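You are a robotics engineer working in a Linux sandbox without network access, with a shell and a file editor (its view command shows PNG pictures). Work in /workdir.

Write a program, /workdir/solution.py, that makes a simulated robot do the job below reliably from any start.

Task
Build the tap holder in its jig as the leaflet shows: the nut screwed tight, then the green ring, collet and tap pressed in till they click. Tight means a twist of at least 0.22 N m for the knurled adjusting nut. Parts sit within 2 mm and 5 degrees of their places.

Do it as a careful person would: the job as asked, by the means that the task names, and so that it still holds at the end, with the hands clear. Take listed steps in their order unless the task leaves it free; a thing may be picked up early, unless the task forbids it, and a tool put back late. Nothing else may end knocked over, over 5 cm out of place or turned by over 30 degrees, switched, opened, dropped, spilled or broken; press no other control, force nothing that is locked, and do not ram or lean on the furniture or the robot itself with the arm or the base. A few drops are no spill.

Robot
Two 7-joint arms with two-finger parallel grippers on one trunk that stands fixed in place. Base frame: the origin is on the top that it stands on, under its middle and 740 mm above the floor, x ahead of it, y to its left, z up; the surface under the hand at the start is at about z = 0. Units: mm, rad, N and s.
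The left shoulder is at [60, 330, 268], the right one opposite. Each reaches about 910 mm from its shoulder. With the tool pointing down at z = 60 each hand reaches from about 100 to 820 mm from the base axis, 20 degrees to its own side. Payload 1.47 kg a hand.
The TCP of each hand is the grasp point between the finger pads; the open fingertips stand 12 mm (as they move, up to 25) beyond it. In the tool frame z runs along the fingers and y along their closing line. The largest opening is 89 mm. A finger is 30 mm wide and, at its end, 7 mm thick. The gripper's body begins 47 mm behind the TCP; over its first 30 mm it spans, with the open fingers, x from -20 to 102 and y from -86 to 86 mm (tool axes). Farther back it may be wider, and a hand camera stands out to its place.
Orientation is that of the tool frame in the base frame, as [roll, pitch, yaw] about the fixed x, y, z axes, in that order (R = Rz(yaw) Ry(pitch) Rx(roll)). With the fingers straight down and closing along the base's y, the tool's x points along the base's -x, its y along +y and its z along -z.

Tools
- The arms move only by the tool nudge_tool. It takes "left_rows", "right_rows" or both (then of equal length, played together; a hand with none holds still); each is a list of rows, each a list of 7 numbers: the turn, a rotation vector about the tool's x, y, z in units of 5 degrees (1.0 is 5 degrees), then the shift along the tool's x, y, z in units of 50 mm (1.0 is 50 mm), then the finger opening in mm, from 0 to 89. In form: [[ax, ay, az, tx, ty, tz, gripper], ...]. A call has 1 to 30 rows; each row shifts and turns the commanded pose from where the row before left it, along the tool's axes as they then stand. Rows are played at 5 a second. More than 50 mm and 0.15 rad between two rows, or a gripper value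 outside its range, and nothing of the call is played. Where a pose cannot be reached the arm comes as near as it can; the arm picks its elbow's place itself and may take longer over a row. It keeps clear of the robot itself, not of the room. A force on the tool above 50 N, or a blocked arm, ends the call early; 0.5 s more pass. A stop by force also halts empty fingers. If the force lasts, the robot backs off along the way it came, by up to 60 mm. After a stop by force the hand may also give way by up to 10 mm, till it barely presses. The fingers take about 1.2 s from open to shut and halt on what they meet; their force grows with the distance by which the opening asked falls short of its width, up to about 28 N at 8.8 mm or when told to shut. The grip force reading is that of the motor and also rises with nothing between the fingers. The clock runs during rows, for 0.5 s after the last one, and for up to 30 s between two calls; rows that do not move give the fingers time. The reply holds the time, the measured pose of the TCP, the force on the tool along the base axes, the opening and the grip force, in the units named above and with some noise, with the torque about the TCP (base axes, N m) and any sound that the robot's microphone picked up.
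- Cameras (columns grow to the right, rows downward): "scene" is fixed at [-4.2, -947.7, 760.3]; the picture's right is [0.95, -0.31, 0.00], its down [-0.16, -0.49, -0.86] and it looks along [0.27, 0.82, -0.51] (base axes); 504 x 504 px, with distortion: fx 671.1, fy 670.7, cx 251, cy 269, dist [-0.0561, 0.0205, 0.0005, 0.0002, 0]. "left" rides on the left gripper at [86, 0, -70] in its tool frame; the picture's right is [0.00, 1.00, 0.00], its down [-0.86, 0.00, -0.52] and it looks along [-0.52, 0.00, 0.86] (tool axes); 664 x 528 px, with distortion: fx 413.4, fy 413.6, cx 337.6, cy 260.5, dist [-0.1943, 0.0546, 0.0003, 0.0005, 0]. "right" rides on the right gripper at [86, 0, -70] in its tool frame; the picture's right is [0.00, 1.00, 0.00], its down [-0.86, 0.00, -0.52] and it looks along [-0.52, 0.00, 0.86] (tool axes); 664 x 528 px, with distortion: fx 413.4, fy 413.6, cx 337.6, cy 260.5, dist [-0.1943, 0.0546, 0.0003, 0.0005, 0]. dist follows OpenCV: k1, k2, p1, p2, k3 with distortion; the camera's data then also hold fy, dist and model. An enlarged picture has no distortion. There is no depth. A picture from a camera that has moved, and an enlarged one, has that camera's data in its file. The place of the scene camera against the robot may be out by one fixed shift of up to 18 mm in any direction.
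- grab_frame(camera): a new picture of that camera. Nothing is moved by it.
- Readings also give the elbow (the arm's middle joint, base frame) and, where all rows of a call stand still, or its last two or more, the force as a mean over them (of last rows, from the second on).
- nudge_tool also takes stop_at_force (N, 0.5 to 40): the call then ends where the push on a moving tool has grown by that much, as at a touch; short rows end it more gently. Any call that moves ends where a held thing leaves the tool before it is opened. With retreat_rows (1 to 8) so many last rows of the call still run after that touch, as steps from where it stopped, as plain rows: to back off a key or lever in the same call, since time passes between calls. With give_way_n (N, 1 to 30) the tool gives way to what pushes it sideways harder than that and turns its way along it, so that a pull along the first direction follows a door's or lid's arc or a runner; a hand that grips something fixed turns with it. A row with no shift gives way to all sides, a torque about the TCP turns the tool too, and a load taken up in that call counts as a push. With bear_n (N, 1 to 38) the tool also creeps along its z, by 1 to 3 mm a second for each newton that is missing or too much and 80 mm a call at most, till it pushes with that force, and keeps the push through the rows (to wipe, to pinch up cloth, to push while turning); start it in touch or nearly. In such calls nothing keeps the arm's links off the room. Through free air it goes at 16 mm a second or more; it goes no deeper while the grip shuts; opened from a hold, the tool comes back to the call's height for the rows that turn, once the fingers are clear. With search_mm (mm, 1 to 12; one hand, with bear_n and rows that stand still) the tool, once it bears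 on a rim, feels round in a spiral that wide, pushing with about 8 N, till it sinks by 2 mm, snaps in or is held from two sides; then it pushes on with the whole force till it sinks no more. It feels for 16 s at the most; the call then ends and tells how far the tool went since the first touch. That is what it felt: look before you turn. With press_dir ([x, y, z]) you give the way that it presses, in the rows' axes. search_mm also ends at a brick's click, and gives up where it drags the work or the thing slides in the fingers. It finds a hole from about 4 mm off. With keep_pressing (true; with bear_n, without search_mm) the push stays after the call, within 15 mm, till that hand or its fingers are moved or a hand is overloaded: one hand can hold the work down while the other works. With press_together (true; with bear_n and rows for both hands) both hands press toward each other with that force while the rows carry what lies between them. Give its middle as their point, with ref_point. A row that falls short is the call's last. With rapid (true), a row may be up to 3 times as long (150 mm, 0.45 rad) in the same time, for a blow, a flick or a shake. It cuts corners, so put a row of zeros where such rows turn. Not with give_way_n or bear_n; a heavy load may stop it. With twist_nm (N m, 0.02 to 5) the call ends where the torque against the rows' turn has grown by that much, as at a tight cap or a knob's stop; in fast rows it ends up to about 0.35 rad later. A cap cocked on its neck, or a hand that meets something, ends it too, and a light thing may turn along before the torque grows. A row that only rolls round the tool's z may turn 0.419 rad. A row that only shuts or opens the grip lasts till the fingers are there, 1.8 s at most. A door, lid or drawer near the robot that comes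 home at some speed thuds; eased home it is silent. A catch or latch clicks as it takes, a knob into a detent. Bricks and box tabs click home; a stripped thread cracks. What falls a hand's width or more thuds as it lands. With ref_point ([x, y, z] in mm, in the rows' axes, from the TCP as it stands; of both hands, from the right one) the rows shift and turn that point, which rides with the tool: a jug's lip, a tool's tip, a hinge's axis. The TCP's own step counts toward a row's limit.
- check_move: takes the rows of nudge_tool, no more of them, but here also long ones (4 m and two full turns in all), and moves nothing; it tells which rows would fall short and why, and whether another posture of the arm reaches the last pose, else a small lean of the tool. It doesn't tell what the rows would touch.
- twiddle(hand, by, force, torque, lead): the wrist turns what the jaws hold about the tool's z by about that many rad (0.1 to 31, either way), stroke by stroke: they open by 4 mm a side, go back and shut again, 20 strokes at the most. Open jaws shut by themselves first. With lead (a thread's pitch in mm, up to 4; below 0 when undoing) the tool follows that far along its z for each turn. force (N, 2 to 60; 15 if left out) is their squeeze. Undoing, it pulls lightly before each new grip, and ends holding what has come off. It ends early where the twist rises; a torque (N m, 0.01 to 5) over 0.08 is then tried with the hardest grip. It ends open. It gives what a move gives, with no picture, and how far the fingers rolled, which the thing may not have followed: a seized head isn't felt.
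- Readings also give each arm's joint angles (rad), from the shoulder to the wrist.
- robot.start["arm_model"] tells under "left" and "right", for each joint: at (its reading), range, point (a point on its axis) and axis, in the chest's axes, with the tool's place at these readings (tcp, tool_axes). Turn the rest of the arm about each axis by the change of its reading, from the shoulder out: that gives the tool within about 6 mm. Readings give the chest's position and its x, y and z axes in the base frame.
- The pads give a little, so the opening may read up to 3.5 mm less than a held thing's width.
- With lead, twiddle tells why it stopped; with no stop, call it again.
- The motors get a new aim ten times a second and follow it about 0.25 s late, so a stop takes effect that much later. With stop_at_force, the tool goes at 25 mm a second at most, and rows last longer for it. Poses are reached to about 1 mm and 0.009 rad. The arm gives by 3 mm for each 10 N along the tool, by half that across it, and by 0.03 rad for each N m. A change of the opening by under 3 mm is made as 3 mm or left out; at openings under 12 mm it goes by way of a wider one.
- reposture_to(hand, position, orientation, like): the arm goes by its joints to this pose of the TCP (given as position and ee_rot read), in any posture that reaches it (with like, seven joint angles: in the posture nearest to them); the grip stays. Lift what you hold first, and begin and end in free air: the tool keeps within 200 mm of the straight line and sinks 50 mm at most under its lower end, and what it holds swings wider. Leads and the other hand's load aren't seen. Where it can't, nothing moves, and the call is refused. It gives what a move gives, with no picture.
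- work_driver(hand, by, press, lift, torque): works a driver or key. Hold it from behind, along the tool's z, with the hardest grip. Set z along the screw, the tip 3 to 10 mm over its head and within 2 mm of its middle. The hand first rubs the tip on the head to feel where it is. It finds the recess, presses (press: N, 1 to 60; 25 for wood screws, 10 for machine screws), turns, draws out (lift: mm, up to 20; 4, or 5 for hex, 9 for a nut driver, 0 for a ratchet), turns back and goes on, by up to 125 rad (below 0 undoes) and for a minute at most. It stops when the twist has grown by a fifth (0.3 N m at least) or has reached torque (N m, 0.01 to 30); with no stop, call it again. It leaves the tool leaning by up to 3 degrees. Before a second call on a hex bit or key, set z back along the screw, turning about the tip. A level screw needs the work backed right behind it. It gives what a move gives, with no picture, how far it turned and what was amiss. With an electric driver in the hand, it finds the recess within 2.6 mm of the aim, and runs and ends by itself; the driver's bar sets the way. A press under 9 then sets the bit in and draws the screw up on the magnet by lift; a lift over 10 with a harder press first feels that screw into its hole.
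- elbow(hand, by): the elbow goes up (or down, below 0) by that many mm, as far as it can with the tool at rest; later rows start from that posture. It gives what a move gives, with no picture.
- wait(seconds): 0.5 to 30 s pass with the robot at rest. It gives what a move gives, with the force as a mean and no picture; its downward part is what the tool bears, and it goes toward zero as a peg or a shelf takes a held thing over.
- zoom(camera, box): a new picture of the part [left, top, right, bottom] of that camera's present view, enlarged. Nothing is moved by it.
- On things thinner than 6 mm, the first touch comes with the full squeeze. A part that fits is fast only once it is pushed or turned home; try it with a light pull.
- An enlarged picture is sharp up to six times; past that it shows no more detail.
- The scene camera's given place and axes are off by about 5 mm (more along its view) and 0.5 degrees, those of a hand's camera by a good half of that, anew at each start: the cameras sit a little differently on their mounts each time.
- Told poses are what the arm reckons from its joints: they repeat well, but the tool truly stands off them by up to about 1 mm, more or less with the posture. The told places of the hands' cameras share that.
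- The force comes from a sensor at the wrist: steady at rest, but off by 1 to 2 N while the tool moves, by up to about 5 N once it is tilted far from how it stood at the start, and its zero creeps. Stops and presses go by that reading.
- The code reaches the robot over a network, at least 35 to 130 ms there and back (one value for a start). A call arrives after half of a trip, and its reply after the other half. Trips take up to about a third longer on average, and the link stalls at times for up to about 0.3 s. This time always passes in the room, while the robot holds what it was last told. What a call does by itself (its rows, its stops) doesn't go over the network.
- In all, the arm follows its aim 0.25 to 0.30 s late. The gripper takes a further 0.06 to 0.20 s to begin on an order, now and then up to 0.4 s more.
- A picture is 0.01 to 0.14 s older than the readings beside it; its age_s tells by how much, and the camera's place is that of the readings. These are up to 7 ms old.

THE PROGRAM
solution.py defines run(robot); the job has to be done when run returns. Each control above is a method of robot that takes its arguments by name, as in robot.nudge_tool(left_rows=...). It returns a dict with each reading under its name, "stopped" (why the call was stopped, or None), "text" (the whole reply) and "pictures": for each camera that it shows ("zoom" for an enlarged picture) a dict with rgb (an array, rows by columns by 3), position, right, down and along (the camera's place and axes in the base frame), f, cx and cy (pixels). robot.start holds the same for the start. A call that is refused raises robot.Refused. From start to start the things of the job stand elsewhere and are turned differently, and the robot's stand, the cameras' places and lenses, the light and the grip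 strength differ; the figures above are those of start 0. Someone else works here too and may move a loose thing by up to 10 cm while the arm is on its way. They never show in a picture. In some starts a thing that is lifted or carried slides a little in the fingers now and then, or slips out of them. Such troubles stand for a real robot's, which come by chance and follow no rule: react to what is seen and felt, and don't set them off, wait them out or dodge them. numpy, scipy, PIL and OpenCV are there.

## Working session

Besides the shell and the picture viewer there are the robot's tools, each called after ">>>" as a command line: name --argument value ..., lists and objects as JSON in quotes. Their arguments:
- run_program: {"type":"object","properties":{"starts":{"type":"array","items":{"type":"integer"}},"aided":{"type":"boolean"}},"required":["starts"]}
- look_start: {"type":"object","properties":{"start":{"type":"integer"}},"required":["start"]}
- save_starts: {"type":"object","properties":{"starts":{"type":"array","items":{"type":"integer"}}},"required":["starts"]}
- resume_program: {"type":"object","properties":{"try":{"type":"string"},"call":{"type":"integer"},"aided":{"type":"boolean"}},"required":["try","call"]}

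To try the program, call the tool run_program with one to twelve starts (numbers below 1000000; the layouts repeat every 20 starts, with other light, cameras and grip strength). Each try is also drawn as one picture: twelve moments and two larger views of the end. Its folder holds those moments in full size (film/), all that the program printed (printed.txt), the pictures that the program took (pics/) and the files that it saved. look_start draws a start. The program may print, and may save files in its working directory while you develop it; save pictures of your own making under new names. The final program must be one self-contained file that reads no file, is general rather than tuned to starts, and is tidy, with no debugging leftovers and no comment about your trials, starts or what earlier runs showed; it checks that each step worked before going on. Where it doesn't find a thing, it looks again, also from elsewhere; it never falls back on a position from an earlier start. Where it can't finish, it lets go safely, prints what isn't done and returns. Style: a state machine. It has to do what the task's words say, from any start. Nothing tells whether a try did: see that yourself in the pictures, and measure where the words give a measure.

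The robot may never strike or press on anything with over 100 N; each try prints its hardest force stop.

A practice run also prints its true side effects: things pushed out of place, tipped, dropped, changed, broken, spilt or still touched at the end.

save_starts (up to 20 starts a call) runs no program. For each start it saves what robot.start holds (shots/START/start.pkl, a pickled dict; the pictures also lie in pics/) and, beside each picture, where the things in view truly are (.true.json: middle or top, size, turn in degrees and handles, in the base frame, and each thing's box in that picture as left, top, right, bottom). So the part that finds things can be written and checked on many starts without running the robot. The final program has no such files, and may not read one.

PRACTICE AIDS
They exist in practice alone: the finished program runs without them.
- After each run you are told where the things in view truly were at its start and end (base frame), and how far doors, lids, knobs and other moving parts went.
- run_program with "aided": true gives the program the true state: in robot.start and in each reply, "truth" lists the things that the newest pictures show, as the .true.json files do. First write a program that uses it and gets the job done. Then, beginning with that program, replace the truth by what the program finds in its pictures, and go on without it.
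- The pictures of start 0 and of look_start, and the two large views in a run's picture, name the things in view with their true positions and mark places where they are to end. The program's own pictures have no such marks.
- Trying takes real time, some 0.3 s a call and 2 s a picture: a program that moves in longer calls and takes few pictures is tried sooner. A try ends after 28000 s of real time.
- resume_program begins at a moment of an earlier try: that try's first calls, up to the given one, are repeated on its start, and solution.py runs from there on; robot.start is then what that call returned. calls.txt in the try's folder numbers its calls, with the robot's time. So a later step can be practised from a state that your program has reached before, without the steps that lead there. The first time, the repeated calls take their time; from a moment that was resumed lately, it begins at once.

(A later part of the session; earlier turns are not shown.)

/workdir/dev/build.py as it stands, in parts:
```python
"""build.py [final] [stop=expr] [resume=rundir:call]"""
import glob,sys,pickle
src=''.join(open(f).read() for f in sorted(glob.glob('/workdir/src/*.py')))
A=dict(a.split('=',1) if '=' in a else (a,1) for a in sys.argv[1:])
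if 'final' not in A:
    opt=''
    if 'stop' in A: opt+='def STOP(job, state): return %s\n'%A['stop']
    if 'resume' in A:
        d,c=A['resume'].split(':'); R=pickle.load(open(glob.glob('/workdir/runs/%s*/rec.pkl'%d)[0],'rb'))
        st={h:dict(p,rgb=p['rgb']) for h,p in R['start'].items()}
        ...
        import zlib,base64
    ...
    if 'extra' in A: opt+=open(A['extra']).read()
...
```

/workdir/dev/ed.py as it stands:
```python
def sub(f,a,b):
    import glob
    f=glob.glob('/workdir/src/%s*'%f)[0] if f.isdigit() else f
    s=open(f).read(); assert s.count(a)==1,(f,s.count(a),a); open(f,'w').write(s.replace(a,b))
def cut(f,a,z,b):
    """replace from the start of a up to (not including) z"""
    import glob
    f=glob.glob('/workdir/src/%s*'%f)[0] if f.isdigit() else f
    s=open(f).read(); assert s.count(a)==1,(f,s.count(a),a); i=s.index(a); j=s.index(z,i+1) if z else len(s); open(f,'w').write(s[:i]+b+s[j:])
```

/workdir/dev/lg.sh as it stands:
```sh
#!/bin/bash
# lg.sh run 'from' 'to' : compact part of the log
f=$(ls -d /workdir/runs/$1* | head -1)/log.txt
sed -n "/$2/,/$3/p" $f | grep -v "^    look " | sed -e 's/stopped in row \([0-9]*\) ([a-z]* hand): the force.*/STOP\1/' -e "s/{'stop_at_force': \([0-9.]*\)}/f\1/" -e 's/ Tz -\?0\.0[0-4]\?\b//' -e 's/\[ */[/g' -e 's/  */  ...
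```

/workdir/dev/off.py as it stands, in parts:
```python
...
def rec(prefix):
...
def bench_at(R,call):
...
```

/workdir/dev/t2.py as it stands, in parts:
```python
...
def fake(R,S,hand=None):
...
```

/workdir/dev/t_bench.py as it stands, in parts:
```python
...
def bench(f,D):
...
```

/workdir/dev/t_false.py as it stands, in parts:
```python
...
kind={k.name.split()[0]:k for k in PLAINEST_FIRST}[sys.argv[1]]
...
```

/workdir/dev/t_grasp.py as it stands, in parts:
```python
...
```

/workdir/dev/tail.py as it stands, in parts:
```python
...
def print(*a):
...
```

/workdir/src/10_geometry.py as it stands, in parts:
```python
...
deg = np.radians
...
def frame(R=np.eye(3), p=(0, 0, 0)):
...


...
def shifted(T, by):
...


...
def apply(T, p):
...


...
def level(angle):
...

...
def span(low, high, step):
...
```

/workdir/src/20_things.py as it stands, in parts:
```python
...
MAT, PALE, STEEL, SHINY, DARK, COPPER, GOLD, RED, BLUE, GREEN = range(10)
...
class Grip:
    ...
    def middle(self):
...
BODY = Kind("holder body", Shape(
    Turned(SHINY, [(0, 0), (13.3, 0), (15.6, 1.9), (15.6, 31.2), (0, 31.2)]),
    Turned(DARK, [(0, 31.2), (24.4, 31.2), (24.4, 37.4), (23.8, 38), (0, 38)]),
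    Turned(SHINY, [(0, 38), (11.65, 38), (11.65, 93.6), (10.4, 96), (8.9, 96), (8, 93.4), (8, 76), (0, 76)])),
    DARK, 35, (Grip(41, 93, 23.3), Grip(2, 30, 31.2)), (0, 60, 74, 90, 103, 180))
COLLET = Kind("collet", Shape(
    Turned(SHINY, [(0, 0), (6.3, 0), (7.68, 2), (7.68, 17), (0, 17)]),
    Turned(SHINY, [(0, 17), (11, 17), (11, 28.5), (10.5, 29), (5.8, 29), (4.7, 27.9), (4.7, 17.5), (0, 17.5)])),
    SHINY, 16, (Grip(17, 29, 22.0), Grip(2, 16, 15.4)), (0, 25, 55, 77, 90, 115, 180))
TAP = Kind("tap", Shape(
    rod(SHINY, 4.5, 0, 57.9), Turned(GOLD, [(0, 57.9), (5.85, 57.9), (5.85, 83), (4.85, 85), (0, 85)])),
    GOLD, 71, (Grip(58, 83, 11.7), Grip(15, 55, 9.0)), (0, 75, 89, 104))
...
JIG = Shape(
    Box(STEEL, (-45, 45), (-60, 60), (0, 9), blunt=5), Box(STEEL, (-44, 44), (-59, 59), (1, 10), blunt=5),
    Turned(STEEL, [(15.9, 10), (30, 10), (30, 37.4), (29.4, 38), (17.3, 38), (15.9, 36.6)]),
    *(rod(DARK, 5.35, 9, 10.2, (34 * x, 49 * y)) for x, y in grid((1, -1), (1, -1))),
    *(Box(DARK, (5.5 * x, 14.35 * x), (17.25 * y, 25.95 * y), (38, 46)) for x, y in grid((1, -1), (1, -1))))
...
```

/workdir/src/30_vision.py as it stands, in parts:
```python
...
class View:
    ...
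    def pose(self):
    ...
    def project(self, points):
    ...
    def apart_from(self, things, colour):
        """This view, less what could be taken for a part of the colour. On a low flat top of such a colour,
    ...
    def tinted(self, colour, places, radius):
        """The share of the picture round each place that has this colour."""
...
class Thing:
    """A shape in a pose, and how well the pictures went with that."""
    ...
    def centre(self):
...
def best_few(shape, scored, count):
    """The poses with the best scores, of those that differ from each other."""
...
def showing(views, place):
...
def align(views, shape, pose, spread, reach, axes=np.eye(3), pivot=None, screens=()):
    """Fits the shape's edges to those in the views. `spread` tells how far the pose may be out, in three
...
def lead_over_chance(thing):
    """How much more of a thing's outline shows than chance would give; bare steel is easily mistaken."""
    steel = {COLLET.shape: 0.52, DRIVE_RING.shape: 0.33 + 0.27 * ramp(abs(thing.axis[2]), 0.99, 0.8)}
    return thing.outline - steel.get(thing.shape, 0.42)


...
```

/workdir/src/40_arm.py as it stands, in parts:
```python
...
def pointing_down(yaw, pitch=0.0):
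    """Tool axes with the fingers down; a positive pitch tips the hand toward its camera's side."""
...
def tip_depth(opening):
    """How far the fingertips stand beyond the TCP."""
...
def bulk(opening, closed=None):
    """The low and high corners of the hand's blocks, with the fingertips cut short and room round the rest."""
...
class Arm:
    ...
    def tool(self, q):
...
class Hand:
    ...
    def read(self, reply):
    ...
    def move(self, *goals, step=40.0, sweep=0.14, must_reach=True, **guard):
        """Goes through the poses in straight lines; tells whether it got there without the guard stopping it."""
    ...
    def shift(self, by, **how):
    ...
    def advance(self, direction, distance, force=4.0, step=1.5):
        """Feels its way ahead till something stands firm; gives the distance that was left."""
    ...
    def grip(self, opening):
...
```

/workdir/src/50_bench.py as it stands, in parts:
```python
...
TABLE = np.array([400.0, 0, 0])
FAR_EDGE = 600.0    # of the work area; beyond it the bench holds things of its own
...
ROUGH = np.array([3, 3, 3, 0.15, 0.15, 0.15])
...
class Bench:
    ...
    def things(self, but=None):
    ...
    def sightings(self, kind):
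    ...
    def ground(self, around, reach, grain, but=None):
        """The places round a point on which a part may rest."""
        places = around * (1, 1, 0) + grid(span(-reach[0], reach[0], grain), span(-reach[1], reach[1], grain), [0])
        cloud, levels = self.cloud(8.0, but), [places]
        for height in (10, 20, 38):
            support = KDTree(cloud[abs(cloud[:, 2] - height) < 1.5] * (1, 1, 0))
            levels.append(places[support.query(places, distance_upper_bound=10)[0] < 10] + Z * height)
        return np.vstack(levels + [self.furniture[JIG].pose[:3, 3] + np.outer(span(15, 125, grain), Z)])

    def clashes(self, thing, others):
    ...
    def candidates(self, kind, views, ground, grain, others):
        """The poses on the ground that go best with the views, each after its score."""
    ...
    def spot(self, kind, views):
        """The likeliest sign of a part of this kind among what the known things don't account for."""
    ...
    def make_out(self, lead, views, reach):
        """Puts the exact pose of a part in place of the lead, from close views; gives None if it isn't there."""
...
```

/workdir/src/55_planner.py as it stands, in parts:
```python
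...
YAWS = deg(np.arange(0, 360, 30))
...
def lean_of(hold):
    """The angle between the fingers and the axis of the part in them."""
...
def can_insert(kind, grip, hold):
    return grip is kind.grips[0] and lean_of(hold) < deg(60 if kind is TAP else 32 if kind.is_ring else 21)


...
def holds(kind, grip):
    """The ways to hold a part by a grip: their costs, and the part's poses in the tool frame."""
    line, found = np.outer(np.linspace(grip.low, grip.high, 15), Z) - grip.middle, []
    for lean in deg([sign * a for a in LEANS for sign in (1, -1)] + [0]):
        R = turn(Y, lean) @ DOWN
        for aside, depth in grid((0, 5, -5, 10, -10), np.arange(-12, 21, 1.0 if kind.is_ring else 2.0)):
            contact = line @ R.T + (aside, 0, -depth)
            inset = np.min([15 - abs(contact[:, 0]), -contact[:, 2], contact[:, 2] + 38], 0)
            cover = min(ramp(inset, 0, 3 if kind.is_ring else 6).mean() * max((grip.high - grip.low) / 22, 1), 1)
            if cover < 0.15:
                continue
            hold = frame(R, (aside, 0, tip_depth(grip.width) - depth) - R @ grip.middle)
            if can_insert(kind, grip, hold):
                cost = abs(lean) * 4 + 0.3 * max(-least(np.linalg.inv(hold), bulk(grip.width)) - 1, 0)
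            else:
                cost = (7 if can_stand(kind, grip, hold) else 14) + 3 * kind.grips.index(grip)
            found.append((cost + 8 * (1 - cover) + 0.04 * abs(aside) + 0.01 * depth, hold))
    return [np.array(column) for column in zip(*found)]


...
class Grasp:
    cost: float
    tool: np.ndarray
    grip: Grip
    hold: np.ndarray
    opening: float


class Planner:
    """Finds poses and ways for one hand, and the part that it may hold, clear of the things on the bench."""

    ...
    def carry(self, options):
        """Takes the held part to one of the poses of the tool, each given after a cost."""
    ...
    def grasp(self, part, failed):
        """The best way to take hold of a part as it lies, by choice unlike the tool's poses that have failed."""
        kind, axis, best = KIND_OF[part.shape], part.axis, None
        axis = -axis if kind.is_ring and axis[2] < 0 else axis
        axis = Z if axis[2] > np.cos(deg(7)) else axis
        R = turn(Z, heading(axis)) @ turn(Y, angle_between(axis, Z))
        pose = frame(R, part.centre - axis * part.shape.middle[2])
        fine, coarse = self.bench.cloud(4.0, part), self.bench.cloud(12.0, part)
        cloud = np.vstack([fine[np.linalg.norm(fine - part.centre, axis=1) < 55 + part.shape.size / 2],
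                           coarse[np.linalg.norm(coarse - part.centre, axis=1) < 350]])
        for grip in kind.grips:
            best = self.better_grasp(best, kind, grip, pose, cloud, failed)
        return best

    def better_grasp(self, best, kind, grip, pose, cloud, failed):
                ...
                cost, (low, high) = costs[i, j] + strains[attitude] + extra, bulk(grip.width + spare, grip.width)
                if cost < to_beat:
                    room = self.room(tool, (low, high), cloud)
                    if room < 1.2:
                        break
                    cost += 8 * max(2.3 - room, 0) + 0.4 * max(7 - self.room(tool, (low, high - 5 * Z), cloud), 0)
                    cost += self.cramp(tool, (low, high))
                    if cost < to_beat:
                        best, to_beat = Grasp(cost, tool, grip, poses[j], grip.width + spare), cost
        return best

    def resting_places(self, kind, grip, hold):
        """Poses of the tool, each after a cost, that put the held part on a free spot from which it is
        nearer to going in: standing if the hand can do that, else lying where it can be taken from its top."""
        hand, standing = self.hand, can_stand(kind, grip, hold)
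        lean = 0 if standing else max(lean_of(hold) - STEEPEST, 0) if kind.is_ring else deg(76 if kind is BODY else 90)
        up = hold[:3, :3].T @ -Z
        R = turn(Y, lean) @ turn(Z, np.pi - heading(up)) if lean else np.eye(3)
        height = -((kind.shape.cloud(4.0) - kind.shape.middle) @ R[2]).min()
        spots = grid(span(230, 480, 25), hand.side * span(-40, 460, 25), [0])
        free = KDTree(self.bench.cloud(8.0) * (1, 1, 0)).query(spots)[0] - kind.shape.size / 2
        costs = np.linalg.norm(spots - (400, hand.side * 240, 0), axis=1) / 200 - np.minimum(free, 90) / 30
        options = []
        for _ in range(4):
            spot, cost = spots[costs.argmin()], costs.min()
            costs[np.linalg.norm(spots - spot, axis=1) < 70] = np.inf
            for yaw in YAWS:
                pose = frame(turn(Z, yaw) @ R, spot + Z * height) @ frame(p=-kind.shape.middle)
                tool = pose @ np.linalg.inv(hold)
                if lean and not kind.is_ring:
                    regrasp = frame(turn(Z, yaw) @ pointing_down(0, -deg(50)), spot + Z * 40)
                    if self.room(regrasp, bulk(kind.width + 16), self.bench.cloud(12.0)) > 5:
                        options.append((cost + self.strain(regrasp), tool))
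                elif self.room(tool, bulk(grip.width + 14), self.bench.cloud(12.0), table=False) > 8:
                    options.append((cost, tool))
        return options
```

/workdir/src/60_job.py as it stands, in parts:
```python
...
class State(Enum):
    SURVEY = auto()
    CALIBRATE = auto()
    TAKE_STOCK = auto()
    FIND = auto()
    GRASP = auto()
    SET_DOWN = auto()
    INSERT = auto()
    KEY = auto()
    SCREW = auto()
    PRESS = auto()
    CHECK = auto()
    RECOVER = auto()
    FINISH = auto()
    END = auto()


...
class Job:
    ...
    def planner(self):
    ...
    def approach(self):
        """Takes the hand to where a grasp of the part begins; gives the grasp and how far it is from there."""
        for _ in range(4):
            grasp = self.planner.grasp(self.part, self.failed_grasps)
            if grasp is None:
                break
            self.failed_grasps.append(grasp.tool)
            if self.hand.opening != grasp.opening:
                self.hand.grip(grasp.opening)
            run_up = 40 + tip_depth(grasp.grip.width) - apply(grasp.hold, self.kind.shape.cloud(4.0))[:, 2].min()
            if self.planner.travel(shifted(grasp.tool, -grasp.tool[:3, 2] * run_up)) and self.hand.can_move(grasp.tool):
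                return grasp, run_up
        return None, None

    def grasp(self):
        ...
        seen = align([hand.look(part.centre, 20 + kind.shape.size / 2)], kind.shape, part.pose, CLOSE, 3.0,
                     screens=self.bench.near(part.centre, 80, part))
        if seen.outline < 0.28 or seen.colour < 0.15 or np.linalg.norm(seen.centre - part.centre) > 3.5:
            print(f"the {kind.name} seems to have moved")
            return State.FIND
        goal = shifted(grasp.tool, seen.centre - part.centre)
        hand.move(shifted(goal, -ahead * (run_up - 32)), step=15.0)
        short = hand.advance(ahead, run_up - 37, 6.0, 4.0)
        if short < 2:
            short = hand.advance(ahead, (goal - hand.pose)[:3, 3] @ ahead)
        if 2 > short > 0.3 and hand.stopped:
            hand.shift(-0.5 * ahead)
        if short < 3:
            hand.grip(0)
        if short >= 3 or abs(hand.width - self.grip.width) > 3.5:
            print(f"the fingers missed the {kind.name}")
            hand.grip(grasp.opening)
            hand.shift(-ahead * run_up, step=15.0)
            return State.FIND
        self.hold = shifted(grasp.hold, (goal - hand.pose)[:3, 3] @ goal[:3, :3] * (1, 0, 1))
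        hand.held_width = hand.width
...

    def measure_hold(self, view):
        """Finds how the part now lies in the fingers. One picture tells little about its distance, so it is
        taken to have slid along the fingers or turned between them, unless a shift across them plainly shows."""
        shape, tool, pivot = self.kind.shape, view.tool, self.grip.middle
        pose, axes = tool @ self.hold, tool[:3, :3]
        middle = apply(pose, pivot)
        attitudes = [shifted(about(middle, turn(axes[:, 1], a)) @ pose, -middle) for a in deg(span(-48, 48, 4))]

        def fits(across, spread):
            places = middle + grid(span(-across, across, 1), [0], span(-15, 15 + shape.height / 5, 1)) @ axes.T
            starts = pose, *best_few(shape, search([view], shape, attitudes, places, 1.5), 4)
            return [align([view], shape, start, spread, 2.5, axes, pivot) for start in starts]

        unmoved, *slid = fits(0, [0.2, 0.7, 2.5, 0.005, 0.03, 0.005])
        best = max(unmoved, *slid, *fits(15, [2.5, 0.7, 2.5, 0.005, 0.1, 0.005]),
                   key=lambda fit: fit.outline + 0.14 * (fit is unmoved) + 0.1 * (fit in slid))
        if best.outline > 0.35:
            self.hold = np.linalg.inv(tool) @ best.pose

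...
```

View /workdir/view/b.png

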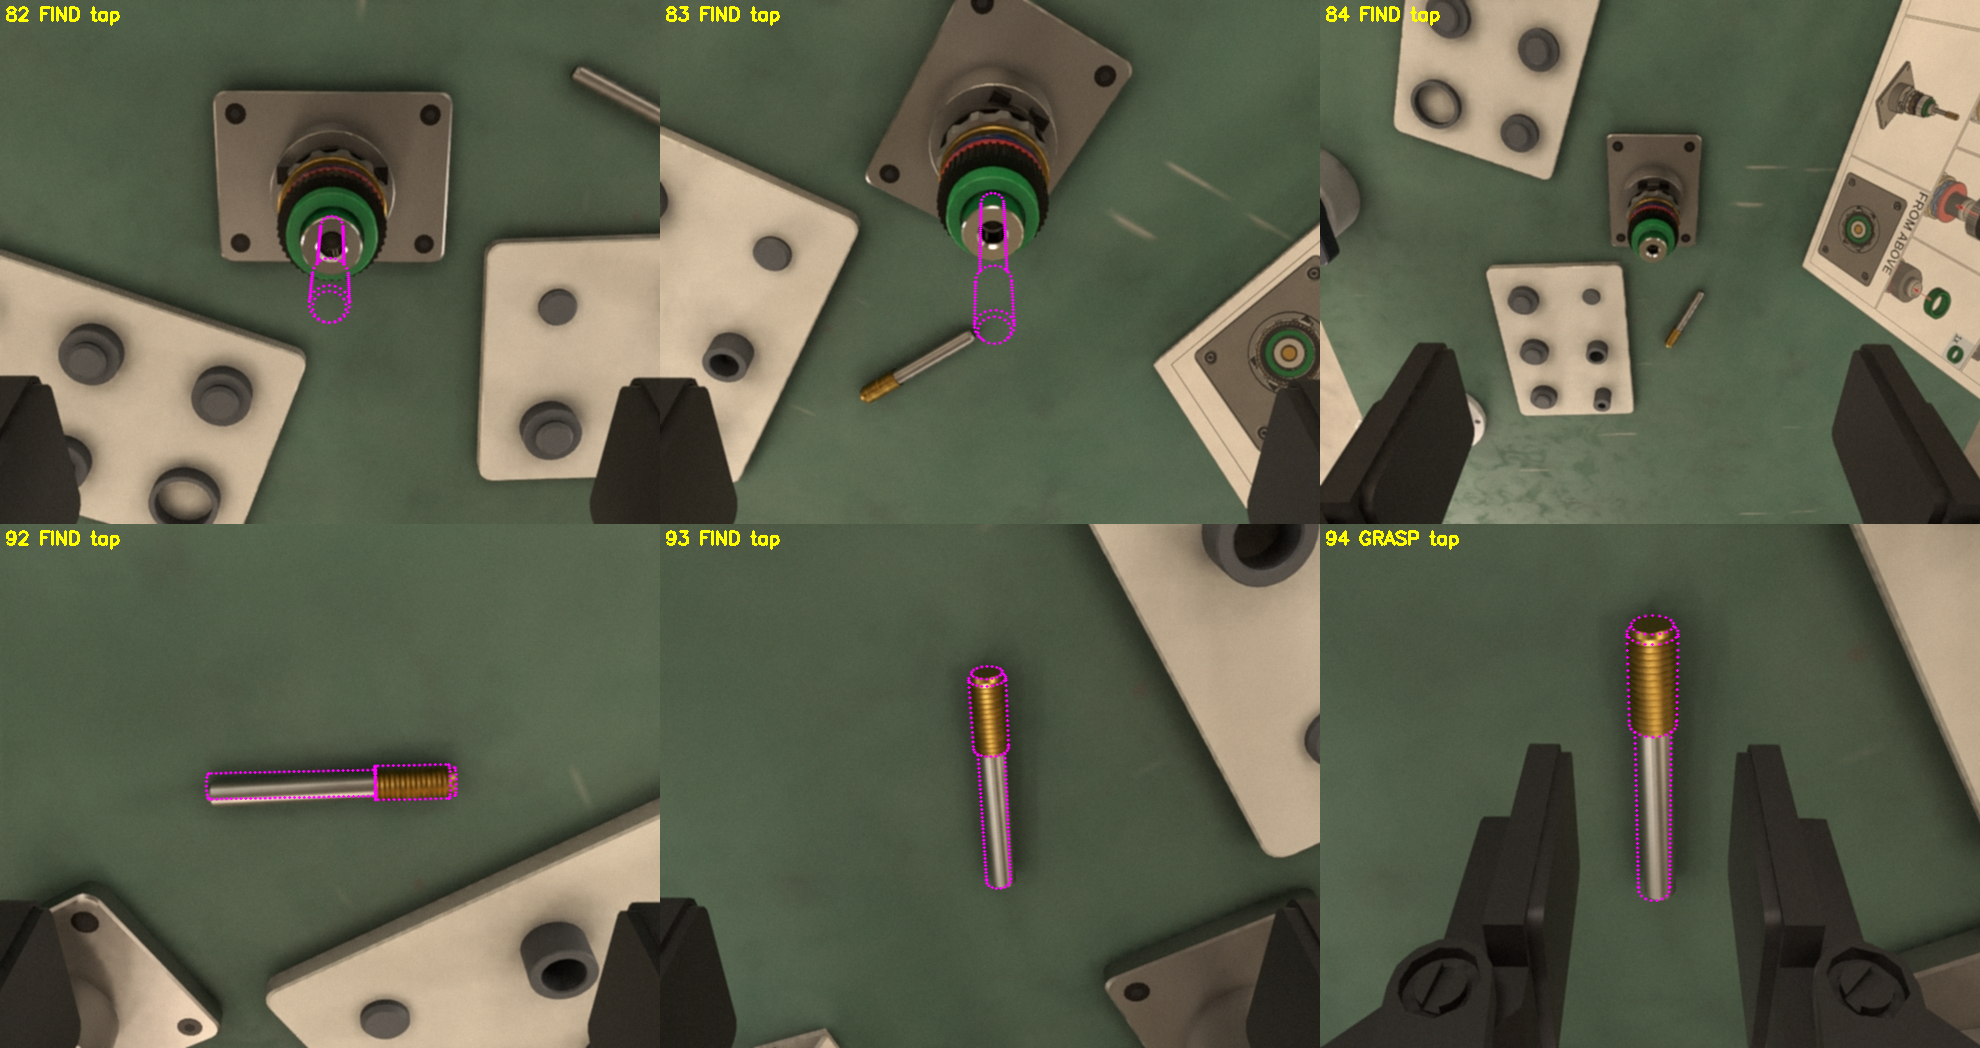

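View /workdir/view/c.png

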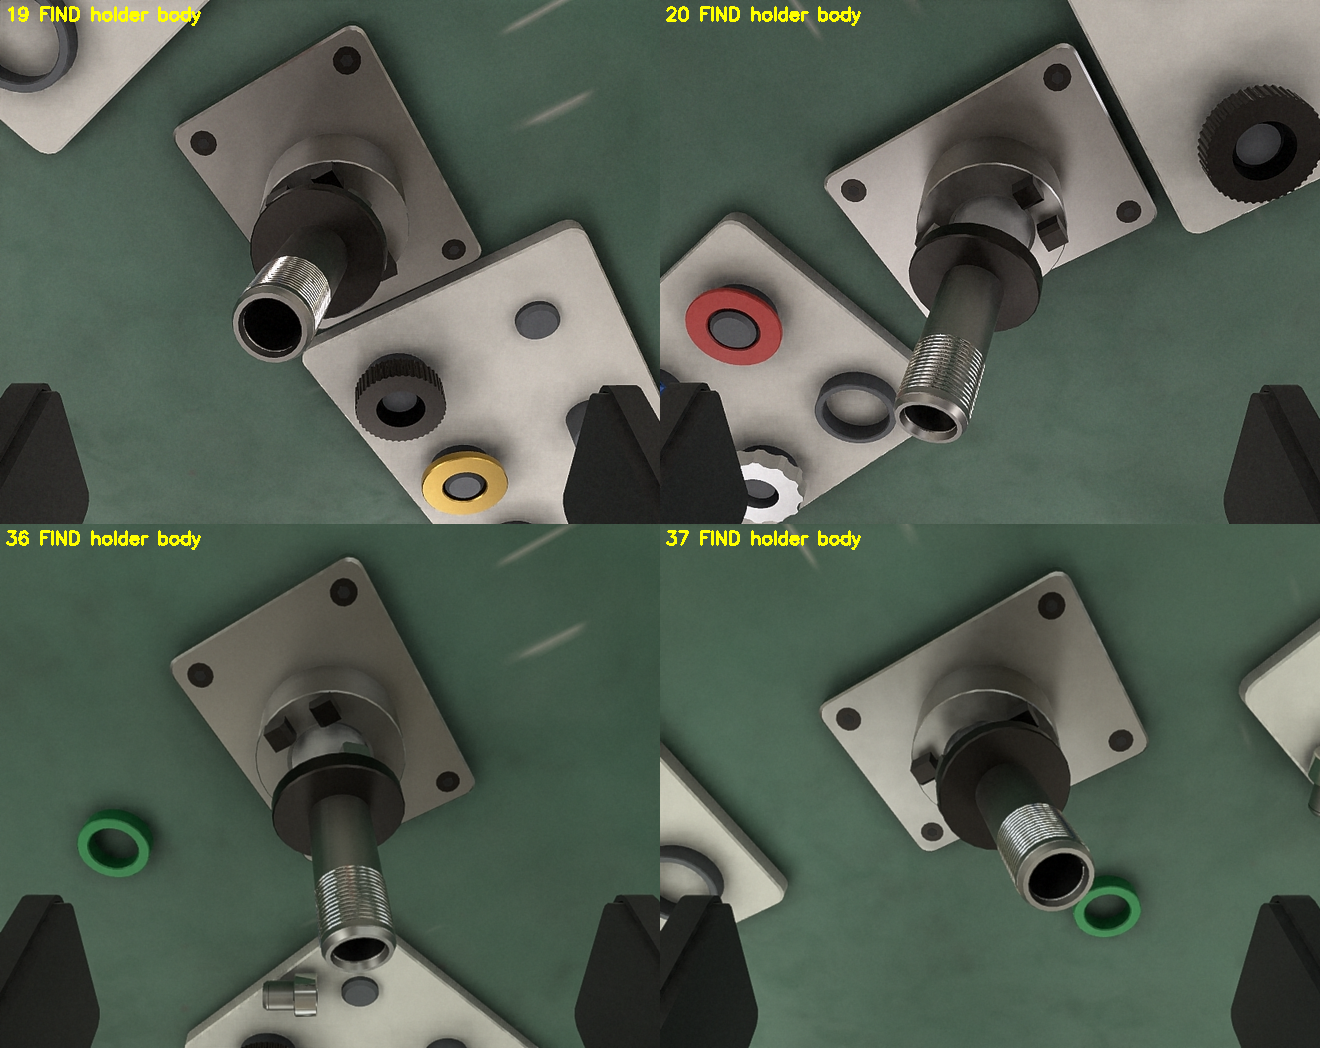

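```bash
cd /workdir && cp -r src src_bak4 && cat > /tmp/a.py <<'EOF'
exec(open('/workdir/dev/off.py').read())
R,V,cams=rec('033_start146'); b,S=bench_at(R,716)
views=[V[84],V[85]]
others=b.things(); kind=TAP
fresh=[v.apart_from(others,kind.colour) for v in views]
ground=b.ground(TABLE,(330,550),2.5)
sc=b.candidates(kind,fresh,ground[ground[:,0]<FAR_EDGE],2.5,others)
for s,p in sc[:6]: t=Thing(kind.shape,p); print(round(s,2),t.centre,t.axis)
for p in best_few(kind.shape,sc,5):
    f=align(showing(views,apply(p,kind.shape.middle)),kind.shape,p,ROUGH,3.5); print(f.centre,f.axis,round(f.outline,2),round(f.colour,2))
print(b.spot(kind,views))
for v in fresh: print(v.tinted(GOLD,np.array([[375.,-184,6]]),4), v.colours_count[tuple(v.project(np.array([375.,-184,6]))[::-1].astype(int))])
EOF
ulimit -v 3000000; timeout 100 python3 /tmp/a.py; sed -n '/call 707/,/call 740/p' runs/033_start146/log.txt | grep "spot\|take_stock" | cut -c1-150; cat dev/t_false.py
```

```text
0.45 [ 387.31 -154.14   15.47] [-0.34 -0.91 -0.24]
0.4 [ 388.79 -158.83    5.58] [-0.4  -0.92  0.02]
0.37 [ 389.25 -157.82    5.58] [-0.5  -0.87  0.02]
0.36 [ 381.62 -153.15   15.47] [-0.23 -0.94 -0.24]
0.34 [ 387.85 -155.51   15.47] [-0.45 -0.86 -0.24]
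0.32 [ 388.14 -149.84   15.35] [-0.55 -0.79  0.26]
[ 387.25 -157.62    8.94] [-0.42 -0.9  -0.14] 0.48 0.73
[ 368.45 -191.98   14.32] [0.27 0.92 0.29] 0.26 0.15
[ 374.76 -151.17   18.33] [-0.02 -0.98 -0.22] 0.25 0.31
[ 397.45 -163.53   15.72] [-0.66 -0.7  -0.26] 0.2 0.2
[ 367.95 -212.98    6.86] [0.25 0.97 0.  ] 0.24 0.26
None
[0.98] 1.0
[0.] 0.0
    spot tap None t1.1
    take_stock  t1.4
    spot tap tap [ 387.5 -159.8    4.9] ax[-0.42 -0.9   0.05] (0.60 0.70) t1.7
    take_stock tap [ 387.5 -159.8    4.9] ax[-0.42 -0.9   0.05] (0.60 0.70) t1.7
"""false fits of a kind in the FIND views of other parts (that part taken as unknown)"""
exec(open('/workdir/dev/off.py').read())
kind={k.name.split()[0]:k for k in PLAINEST_FIRST}[sys.argv[1]]
for f in sorted(glob.glob('/workdir/runs/%s*/rec.pkl'%sys.argv[2])):
    run=os.path.basename(os.path.dirname(f)); R,V,cams=rec(run); out=[]
    G=[(c,m) for c,m in R['marks'].items() if m['state']=='GRASP' and m['part'] is not None]
    F=[x for x in R['fits'] if len(x[0])==2]
    for c,m in G:
        B,S=bench_at(R,c); p=B.loose[m['part']]
        if p.shape is kind.shape or B.sightings(kind) and np.linalg.norm(B.sightings(kind)[0].centre-p.centre)<110: continue
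        vs=[x[0] for x in F if np.allclose(x[2],p.pose)]
        if not vs: continue
        views=[V[i] for i in vs[0]]; lead=Thing(kind.shape,flat(*(p.centre[:2]+(25,20)),10)); B.loose.append(lead)
        keep=is_sure; is_sure=lambda t:t is not None
        t=B.make_out(lead,views,30); is_sure=keep
        if t: out.append('%s %.2f/%.2f/%.0f'%(KIND_OF[p.shape].name[:3],t.outline,t.colour,np.degrees(np.arccos(abs(t.axis[2])))))
    print(run,' '.join(out))
```

```bash
cd /workdir && cat > /tmp/e.py <<'EOF'
exec(open('/workdir/dev/ed.py').read())
sub('20',"(0, 60, 74, 90, 103, 180))","(0, 16, 60, 74, 90, 103, 180))")
sub('50','''        return np.vstack(levels + [self.furniture[JIG].pose[:3, 3] + np.outer(span(15, 125, grain), Z)])
''','''        on_axis = places[np.linalg.norm(places - self.furniture[JIG].pose[:3, 3], axis=1) < 7]
        return np.vstack(levels + [on_axis + Z * height for height in span(15, 125, grain)])
''')
sub('55',"deg(60 if kind is TAP else","deg(63 if kind is TAP else")
sub('55',"1.0 if kind.is_ring else 2.0)):","2.0 if kind in (BODY, COLLET) else 1.0)):")
sub('55',"if cover < 0.15:","if cover < (0.1 if kind is TAP else 0.15):")
sub('55','''    opening: float


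class Planner''','''    opening: float
    room: float


class Planner''')
sub('55',"Grasp(cost, tool, grip, poses[j], grip.width + spare), cost","Grasp(cost, tool, grip, poses[j], grip.width + spare, room), cost")
sub('55','''    def resting_places(''','''    def way_out(self, part):
        """The level shift that takes a part which lies low to where it has most room; None if there is none."""
        own, cloud = part.cloud(8.0), self.bench.cloud(4.0, part)
        walls = KDTree(cloud[cloud[:, 2] > own[:, 2].min() + 2, :2])
        ways = [45 * level(angle) for angle in deg(np.arange(0, 360, 10))]
        room = np.array([[walls.query((own + way * share)[:, :2])[0].min() for share in (0.15, 0.3, 0.6, 1)]
                         for way in ways])
        best = np.log(room + 1).sum(1).argmax()
        return ways[best] if own[:, 2].min() < 12 and own[:, 2].max() < 55 and room[best, -1] > 4 else None

    def resting_places(''')
sub('60','''    SET_DOWN = auto()
''','''    DRAG = auto()
    SET_DOWN = auto()
''')
sub('60','''        if grasp is None:
            self.swap_hands = not self.swap_hands
            return State.FIND
        ahead''','''        if grasp is None:
            return State.DRAG
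        ahead''')
sub('60','''        if short < 2:
            short = hand.advance(ahead, (goal - hand.pose)[:3, 3] @ ahead)
        if 2 > short > 0.3 and hand.stopped:
''','''        if short < 2:
            to_touch = 1.5 if grasp.room < 4 else 0.0
            short = hand.advance(ahead, (goal - hand.pose)[:3, 3] @ ahead + to_touch) - to_touch
        if short < 2 and hand.stopped:
''')
sub('60','''    def measure_hold(''','''    def drag(self):
        """Draws a part that the fingers can't get round into the open, under their shut tips."""
        hand, part, way = self.hand, self.part, self.planner.way_out(self.part)
        top = np.r_[part.centre[:2], part.cloud(4.0)[:, 2].max() + tip_depth(0)]
        cloud = self.bench.cloud(6.0, part)
        tools = [] if way is None else [frame(pointing_down(yaw), top) for yaw in YAWS]
        room = [min(Planner.room(shifted(T, way * share), bulk(0.0), cloud) for share in (0, 0.5, 1)) for T in tools]
        hand.grip(0)
        if not self.planner.carry([(-0.2 * r, shifted(T, Z * 20)) for r, T in zip(room, tools) if r > 1]):
            self.swap_hands = not self.swap_hands
            return State.FIND
        hand.advance(-Z, 30, 3.0)
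        hand.move(shifted(hand.aim, way), step=4.0, must_reach=False, bear_n=4.0, stop_at_force=15.0)
        part.pose = shifted(part.pose, (hand.pose[:3, 3] - top) * (1, 1, 0))
        hand.shift(Z * 40, step=10.0)
        self.failed_grasps = []
        return State.FIND

    def measure_hold(''')
EOF
python3 /tmp/e.py; ulimit -v 3000000; timeout 300 python3 dev/t_grasp.py 033_start146:740 033_start146:772; cat > /tmp/a.py <<'EOF'
exec(open('/workdir/dev/t2.py').read().split("if __name__")[0])
for run,call,vs in (('033_start141',94,(19,20)),('033_start143',210,(36,37))):
    R,V,cams=rec(run); b,S=bench_at(R,call); lead=b.sightings(BODY)[0]; t=time.time()
    f=b.make_out(lead,[V[i] for i in vs],30); print(f and (f.centre,f.axis,f.outline,f.colour),time.time()-t)
    if f:
        g=Planner(fake(R,S),b).grasp(f,[]); print(g and (g.cost,np.degrees(lean_of(g.hold)),g.room,g.tool[:3,3]))
for run,call in (('033_start145',381),('033_start150',458)):
    R,V,cams=rec(run); b,S=bench_at(R,call); print(Planner(fake(R,S),b).way_out(b.loose[S['part']]))
EOF
timeout 300 python3 /tmp/a.py
```

```text
033_start146 740 tap [ 388.01 -158.85    4.4 ] [-0.46 -0.89  0.04]
  cost 16.4 lean 90 w 12 open 28 [ 376. -183.   27.] z[-0.02 -0.03 -1.  ] x[-0.46 -0.89  0.04] cramp 0.0 strain 0.3 t1
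  cost 16.6 lean 90 w 12 open 28 [ 376. -183.   27.] z[-0.02 -0.03 -1.  ] x[ 0.46  0.89 -0.04] cramp 0.0 strain 0.5 t0
  cost 21.4 lean 90 w 12 open 28 [ 376. -183.   27.] z[-0.02 -0.03 -1.  ] x[-0.46 -0.89  0.04] cramp 0.0 strain 0.3 t0
033_start146 772 tap [ 455.42 -237.33    2.74] [ 0.51 -0.86  0.08]
  cost 17.8 lean 90 w 12 open 28 [ 469. -260.   27.] z[ 0.04 -0.07 -1.  ] x[ 0.51 -0.86  0.08] cramp 0.0 strain 0.3 t0
  cost 17.8 lean 90 w 12 open 28 [ 469. -260.   27.] z[ 0.04 -0.07 -1.  ] x[-0.51  0.86 -0.08] cramp 0.0 strain 0.3 t0
  cost 21.3 lean 65 w 12 open 28 [ 474. -270.   31.] z[-0.18  0.3  -0.94] x[ 0.48 -0.81 -0.35] cramp 0.0 strain 0.2 t0
(array([347.67, -38.7 ,  77.45]), array([-0.06,  0.26,  0.96]), np.float64(0.73009343477757), np.float32(0.8030877)) 3.9004976749420166
(np.float64(0.22701576816437724), np.float64(0.0), np.float64(25.0), array([344.98, -26.98, 120.23]))
(array([347.97,  39.58,  77.  ]), array([-0.03, -0.23,  0.97]), np.float64(0.7714474431584176), np.float32(0.7153449)) 3.2974936962127686
(np.float64(0.3705802879394217), np.float64(0.0), np.float64(25.0), array([346.51,  29.16, 120.18]))
[34.47 28.93  0.  ]
[38.97 22.5   0.  ]
```

```bash
cd /workdir && cat > /tmp/e.py <<'EOF'
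exec(open('/workdir/dev/ed.py').read())
sub('55','''        pose = frame(R, part.centre - axis * part.shape.middle[2])
''','''        pose = frame(R, part.centre - axis * part.shape.middle[2])
        pose = shifted(pose, Z * max(-Thing(part.shape, pose).cloud(4.0)[:, 2].min(), 0))
''')
sub('55',"if cover < (0.1 if kind is TAP else 0.15):","if cover < (0.06 if kind is TAP else 0.15):")
sub('30','''steel = {COLLET.shape: 0.52,''','''steel = {TAP.shape: 0.36, COLLET.shape: 0.52,''')
EOF
python3 /tmp/e.py; ulimit -v 3000000; timeout 300 python3 dev/t_grasp.py 033_start146:740 033_start146:772; timeout 500 python3 dev/t_false.py tap 031_start12
```

```text
033_start146 740 tap [ 388.01 -158.85    4.4 ] [-0.46 -0.89  0.04]
  cost 12.8 lean 39 w 12 open 28 [ 370. -194.   30.] z[ 0.34  0.67 -0.66] x[0.3  0.59 0.75] cramp 0.0 strain 2.7 t1
  cost 13.5 lean 55 w 12 open 28 [ 371. -192.   31.] z[ 0.25  0.48 -0.84] x[-0.38 -0.75 -0.54] cramp 0.0 strain 2.4 t0
  cost 14.2 lean 90 w 12 open 28 [ 376. -183.   27.] z[-0.02 -0.03 -1.  ] x[-0.46 -0.89  0.04] cramp 0.0 strain 0.3 t0
033_start146 772 tap [ 455.42 -237.33    2.74] [ 0.51 -0.86  0.08]
  cost 9.0 lean 55 w 12 open 28 [ 473. -267.   31.] z[-0.26  0.43 -0.86] x[ 0.44 -0.74 -0.5 ] cramp 0.0 strain 0.2 t0
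  cost 9.1 lean 39 w 12 open 28 [ 476. -273.   30.] z[-0.37  0.62 -0.69] x[-0.35  0.6   0.72] cramp 0.0 strain 0.7 t0
  cost 14.0 lean 55 w 12 open 28 [ 473. -267.   31.] z[-0.26  0.43 -0.86] x[ 0.44 -0.74 -0.5 ] cramp 0.0 strain 0.2 t0
031_start120 hol 0.24/0.25/80 hol 0.12/0.00/3 fri 0.09/0.45/3 dri 0.11/0.55/4 fri 0.09/0.36/2 pre 0.14/0.90/87 wav 0.13/0.48/1 sli 0.07/0.41/1 adj 0.15/0.58/2 gre 0.18/0.80/1 col 0.05/0.00/2 col 0.05/0.00/1
031_start124 hol 0.12/0.05/3 fri 0.09/0.46/2 dri 0.07/0.53/1 fri 0.08/0.44/2 pre 0.17/0.83/76 wav 0.16/0.45/3 sli 0.16/0.41/2 adj 0.17/0.57/4 gre 0.08/0.00/2 gre 0.04/0.00/4 col 0.11/0.00/3 col 0.09/0.01/1 col 0.12/0.00/1
031_start127 hol 0.09/0.11/1 hol 0.18/0.08/4 fri 0.11/0.37/2 dri 0.11/0.63/4 fri 0.07/0.32/1 pre 0.22/0.91/89 wav 0.13/0.47/3 sli 0.15/0.46/2 adj 0.17/0.59/2 gre 0.25/0.87/2 col 0.08/0.00/1 col 0.07/0.00/2
```

```bash
cd /workdir && python3 dev/build.py resume=033_start146:740 stop="job.tries>11"; sed -n '120,$p' dev/tail.py
```

```text
1970 lines
        def once(self):
            if done: return real(self)
            done.append(1); return State[S['state']]
        Job.survey = once
    try: j.run()
    except Exception:
        log(traceback.format_exc()); _print(traceback.format_exc()[-600:])
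    REC['mounts'] = {h.name: h.camera.mount for h in j.hands}; log('mounts', [(h.camera.mount[:3, 3], np.degrees(rotation_between(np.eye(4), h.camera.mount))) for h in j.hands])
    pickle.dump(REC, open('rec.pkl', 'wb'))
```

>>> resume_program --try "033_start146" --call 740

```text
start 146: the program ran to its end; ended at 1240 s after 36 calls; force stops 0; side effects: none; picture: runs/034_start146/film.png
truly, at the start (base frame, mm): holder body middle [398.0, 121.0, 48.0], turned -120.0 degrees; friction disc middle [278.0, 205.0, 22.0], turned -110.0 degrees; drive ring middle [180.0, 160.0, 25.0], turned -110.0 degrees; friction disc middle [206.0, 231.0, 22.0], turned -110.0 degrees; pressure plate middle [208.0, -203.0, 23.0], turned -88.0 degrees; wave spring middle [252.0, 134.0, 23.0], turned -110.0 degrees; wave spring middle [211.0, -279.0, 23.0], turned -88.0 degrees; slip washer middle [226.0, 62.0, 22.0], turned -110.0 degrees; knurled adjusting nut middle [205.0, -127.0, 26.0], turned -88.0 degrees; size ring middle [447.0, -195.0, 5.0], turned 46.0 degrees; tap collet middle [263.0, -45.0, 11.0], turned -118.0 degrees; machine tap middle [287.0, -276.0, 53.0], turned -88.0 degrees; fittings board middle [246.0, -201.0, 16.0], turned -88.0 degrees; ring board middle [216.0, 147.0, 13.0], turned -110.0 degrees; leaflet middle [642.0, 107.0, 133.0], turned -99.0 degrees
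truly, at the end (base frame, mm): holder body middle [350.0, 0.0, 63.0], turned -89.0 degrees; friction disc middle [350.0, 0.0, 55.0], turned -82.0 degrees; drive ring middle [350.0, 0.0, 61.0], turned -82.0 degrees; friction disc middle [351.0, 0.0, 68.0], turned -82.0 degrees; pressure plate middle [351.0, 0.0, 72.0], turned -59.0 degrees; wave spring middle [350.0, 0.0, 77.0], turned -95.0 degrees; wave spring middle [351.0, 0.0, 82.0], turned -59.0 degrees; slip washer middle [350.0, 0.0, 86.0], turned -82.0 degrees; knurled adjusting nut middle [350.0, 0.0, 94.0], turned -166.0 degrees; size ring middle [350.0, 0.0, 106.0], turned 74.0 degrees; tap collet middle [350.0, 0.0, 109.0], turned 79.0 degrees; machine tap middle [350.0, 0.0, 140.0], turned -173.0 degrees
the tap holder is built
```

```bash
cd /workdir; N=45 W=190 dev/lg.sh 034_start146 'GRASP' 'FINISH'; python3 dev/build.py resume=033_start145:381 stop="job.tries>8 or len(job.steps)<7"
```

```text
== GRASP tap call 740 clock 0 tries 1 real 1149 cpu 1
 grasp [370.2 -193.6 30.1] r[0. 48.8 -117.1] lean 39 hold [34.4 0. 78.2] open 28 w 12 cost 12.8 t0.6
 #741 r n1 [368.2 -193. 140.6] r[-0.2 0.1 60. ] w27.9 F [0.9 -0.5 0.3] 
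 #742 r n2 [368. -192.9 200.1] r[-0.3 0. 60. ] w27.9 F [0.9 -0.7 0.1] 
 #743 r repos n0 [350.8 -231.9 200. ] r[-0.1 48.8 -117.2] w27.9 F [0.6 -0.3 0.2] Tz 0.13 
 #745 r n4 [351.8 -232.1 67. ] r[-0.1 49. -117.2] w27.9 F [1. -0.6 0.4] Tz 0.18 
 fit tap [388.6 -157.9 4.3] ax[-0.45 -0.89 0.04] (0.41 0.75) moved [0.58 0.92 -0.11]
 #748 r n3 [362.5 -209.4 46.2] r[-0.1 48.9 -117.2] w27.9 F [0.6 -0.8 0.1] Tz 0.15 
 #749 r n5 [368.9 -196.2 33.1] r[-0.1 48.9 -117.2] w27.9 F [1.2 -0.6 0.3] Tz 0.19 f6.0 
 #750 r n5 [371.4 -191.3 29.1] r[-0.1 48.9 -117.2] w27.9 F [0.8 -0.5 0.3] Tz 0.16 f4.0 
 #751 r n1 [371.3 -191.4 29. ] r[-0.1 48.9 -117.2] w11.2 F [0.8 -0.7 0.4] Tz 0.18 
 #752 r n4 [370.8 -191.4 83.6] r[-0.1 48.8 -117.2] w11.2 F [0.9 -0.7 -0.2] Tz 0.18 
== INSERT tap call 752 clock 1200 tries 1 real 1163 cpu 2
 #753 r n3 [371.7 -191.6 199.7] r[-0.2 48.8 -117.2] w11.2 F [0.8 -0.4 -0.6] Tz 0.14 
 #754 r repos n0 [360.7 19.3 258.8] r[0.2 -39.2 -117.2] w11.2 F [1. -0.6 0.1] Tz -0.15 
 carry True t0.1
 hold [32.78 -0.64 77.96] [-0.61 0.01 -0.79] was [34.26 0. 76.52] [-0.63 0. -0.78] [0.62 0.43 0.49 0.44 0.46 0.64 0.49 0.34 0.66 0.43]
 mouth collet [349.1 -1. 108.5] ax[-0. -0. 1.] (0.52 0.59) [0.52 0.35 0.52 0.35 0.21]
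 #756 r n4 [359.9 18. 207.6] r[0.2 -37.2 -117.2] w11.2 F [1.3 -0.4 0.3] Tz -0.18 
 #757 r n11 [359.4 17.9 196.7] r[0.2 -37.3 -117.2] w11.2 F [1. -0.7 0.1] Tz -0.15 f7.0 
 #758 r n16 [359.7 18. 180.7] r[0.2 -37.3 -117.2] w11.2 F [1.1 -0.6 1.7] Tz -0.15 f4.0 STOP14
 #759 r n6 [359.9 18.3 180.6] r[0.2 -37.5 -117.2] w11.2 F [0.8 -0.5 1.2] Tz -0.14 f4.0 STOP4
 #760 r n1 [359.9 18.2 180.5] r[0.2 -37.5 -117.2] w25.3 F [0.7 -0.6 0.5] Tz -0.12 
 #761 r n5 [369.6 37.6 218.9] r[0.2 -37.4 -117.2] w25.3 F [1. -0.6 0.3] Tz -0.16 
== PRESS tap call 761 clock 1218 tries 1 real 1195 cpu 3
 #762 r n6 [348.7 -1.4 220.9] r[0.3 0.2 -117.2] w25.3 F [0.9 -0.3 0.6] 
 #763 r n1 [348.8 -1.5 220.9] r[0.3 0.2 -117.2] w0.0 F [0.8 -0.7 0.1] 
 #764 r n3 [348.7 -1.2 211.1] r[0.2 0.1 -117.2] w0.0 F [0.9 -1.1 0.3] f4.0 
 #765 r n10 [348.6 -0.5 208.6] r[0.2 0.1 -117.2] w0.0 F [0.6 -0.5 1. ] f4.0 STOP8
 #766 r n7 [348.6 -0.6 208.6] r[0.2 0.2 -117.2] w0.0 F [0.8 -0.3 1.2] f4.0 STOP5
 #767 r n1 [348.9 -0.3 208.6] r[0.3 0.3 -117.2] w0.0 F [0.8 -0.6 3.7] 
 #768 r n1 [349.5 -0.6 208.3] r[0.1 0.4 -117.1] w0.0 F [0.3 -0.9 8.5] 
 #769 r n1 [349.4 0.1 208.5] r[0.2 0.5 -117.2] w0.0 F [0.6 -1.4 11.2] 
 #770 r n1 [348.4 -0.8 207.4] r[0.2 0.6 -117.2] w0.0 F [0.6 -2.2 14.5] heard: snap
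 #771 r n3 [348.2 -1.3 208. ] r[0. 0. -117.2] w0.0 F [0.8 -0.6 0.1] 
== CHECK tap call 771 clock 1232 tries 1 real 1222 cpu 3
 #772 r n3 [349.2 -0.9 212.4] r[0. 0. -117.2] w0.0 F [0.7 -1.1 0.1] 
 #773 r n11 [349.5 -0.3 207.3] r[0. 0. -117.2] w0.0 F [0.4 -0.8 0.9] f4.0 STOP8
 #774 r n6 [349.6 -0.2 207.3] r[0. 0. -117.2] w0.0 F [0.5 -0.8 1.1] f4.0 STOP4
 #775 r n2 [348.9 -0.4 227.6] r[0. 0. -117.2] w0.0 F [1.3 -0.7 0.1] 
 !! the tap is home (+0.4 mm)
== FINISH call 775 clock 1238 tries 0 real 1233 cpu 3
1970 lines
```

>>> resume_program --try "033_start145" --call 381

```text
start 145: the program ran to its end; ended at 617 s after 55 calls; force stops 0; side effects: none; picture: runs/035_start145/film.png
truly, at the start (base frame, mm): holder body middle [211.0, -32.0, 48.0], turned 33.0 degrees; friction disc middle [280.0, 229.0, 22.0], turned -102.0 degrees; drive ring middle [190.0, 171.0, 25.0], turned -102.0 degrees; friction disc middle [206.0, 245.0, 22.0], turned -102.0 degrees; pressure plate middle [193.0, -218.0, 23.0], turned -99.0 degrees; wave spring middle [264.0, 155.0, 23.0], turned -102.0 degrees; wave spring middle [181.0, -293.0, 23.0], turned -99.0 degrees; slip washer middle [249.0, 81.0, 22.0], turned -102.0 degrees; knurled adjusting nut middle [206.0, -143.0, 26.0], turned -99.0 degrees; size ring middle [405.0, -223.0, 5.0], turned -168.0 degrees; tap collet middle [365.0, -365.0, 11.0], turned -18.0 degrees; machine tap middle [256.0, -305.0, 53.0], turned -99.0 degrees; leaflet middle [494.0, 230.0, 133.0], turned -83.0 degrees; ring board middle [227.0, 163.0, 13.0], turned -102.0 degrees; fittings board middle [231.0, -224.0, 16.0], turned -99.0 degrees
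truly, at the end (base frame, mm): holder body middle [350.0, -1.0, 63.0], turned -91.0 degrees; drive ring middle [350.0, -1.0, 62.0], turned -74.0 degrees; friction disc middle [350.0, -1.0, 68.0], turned -159.0 degrees; pressure plate middle [350.0, -1.0, 73.0], turned -127.0 degrees; wave spring middle [350.0, -1.0, 78.0], turned -114.0 degrees; wave spring middle [181.0, -293.0, 23.0], turned -99.0 degrees; slip washer middle [249.0, 81.0, 22.0], turned -102.0 degrees; knurled adjusting nut middle [206.0, -143.0, 26.0], turned -99.0 degrees; size ring middle [405.0, -223.0, 5.0], turned -168.0 degrees; tap collet middle [365.0, -365.0, 11.0], turned -18.0 degrees; machine tap middle [256.0, -305.0, 53.0], turned -99.0 degrees; ring board middle [227.0, 163.0, 13.0], turned -102.0 degrees; leaflet middle [494.0, 230.0, 133.0], turned -83.0 degrees; fittings board middle [231.0, -224.0, 16.0], turned -99.0 degrees
```

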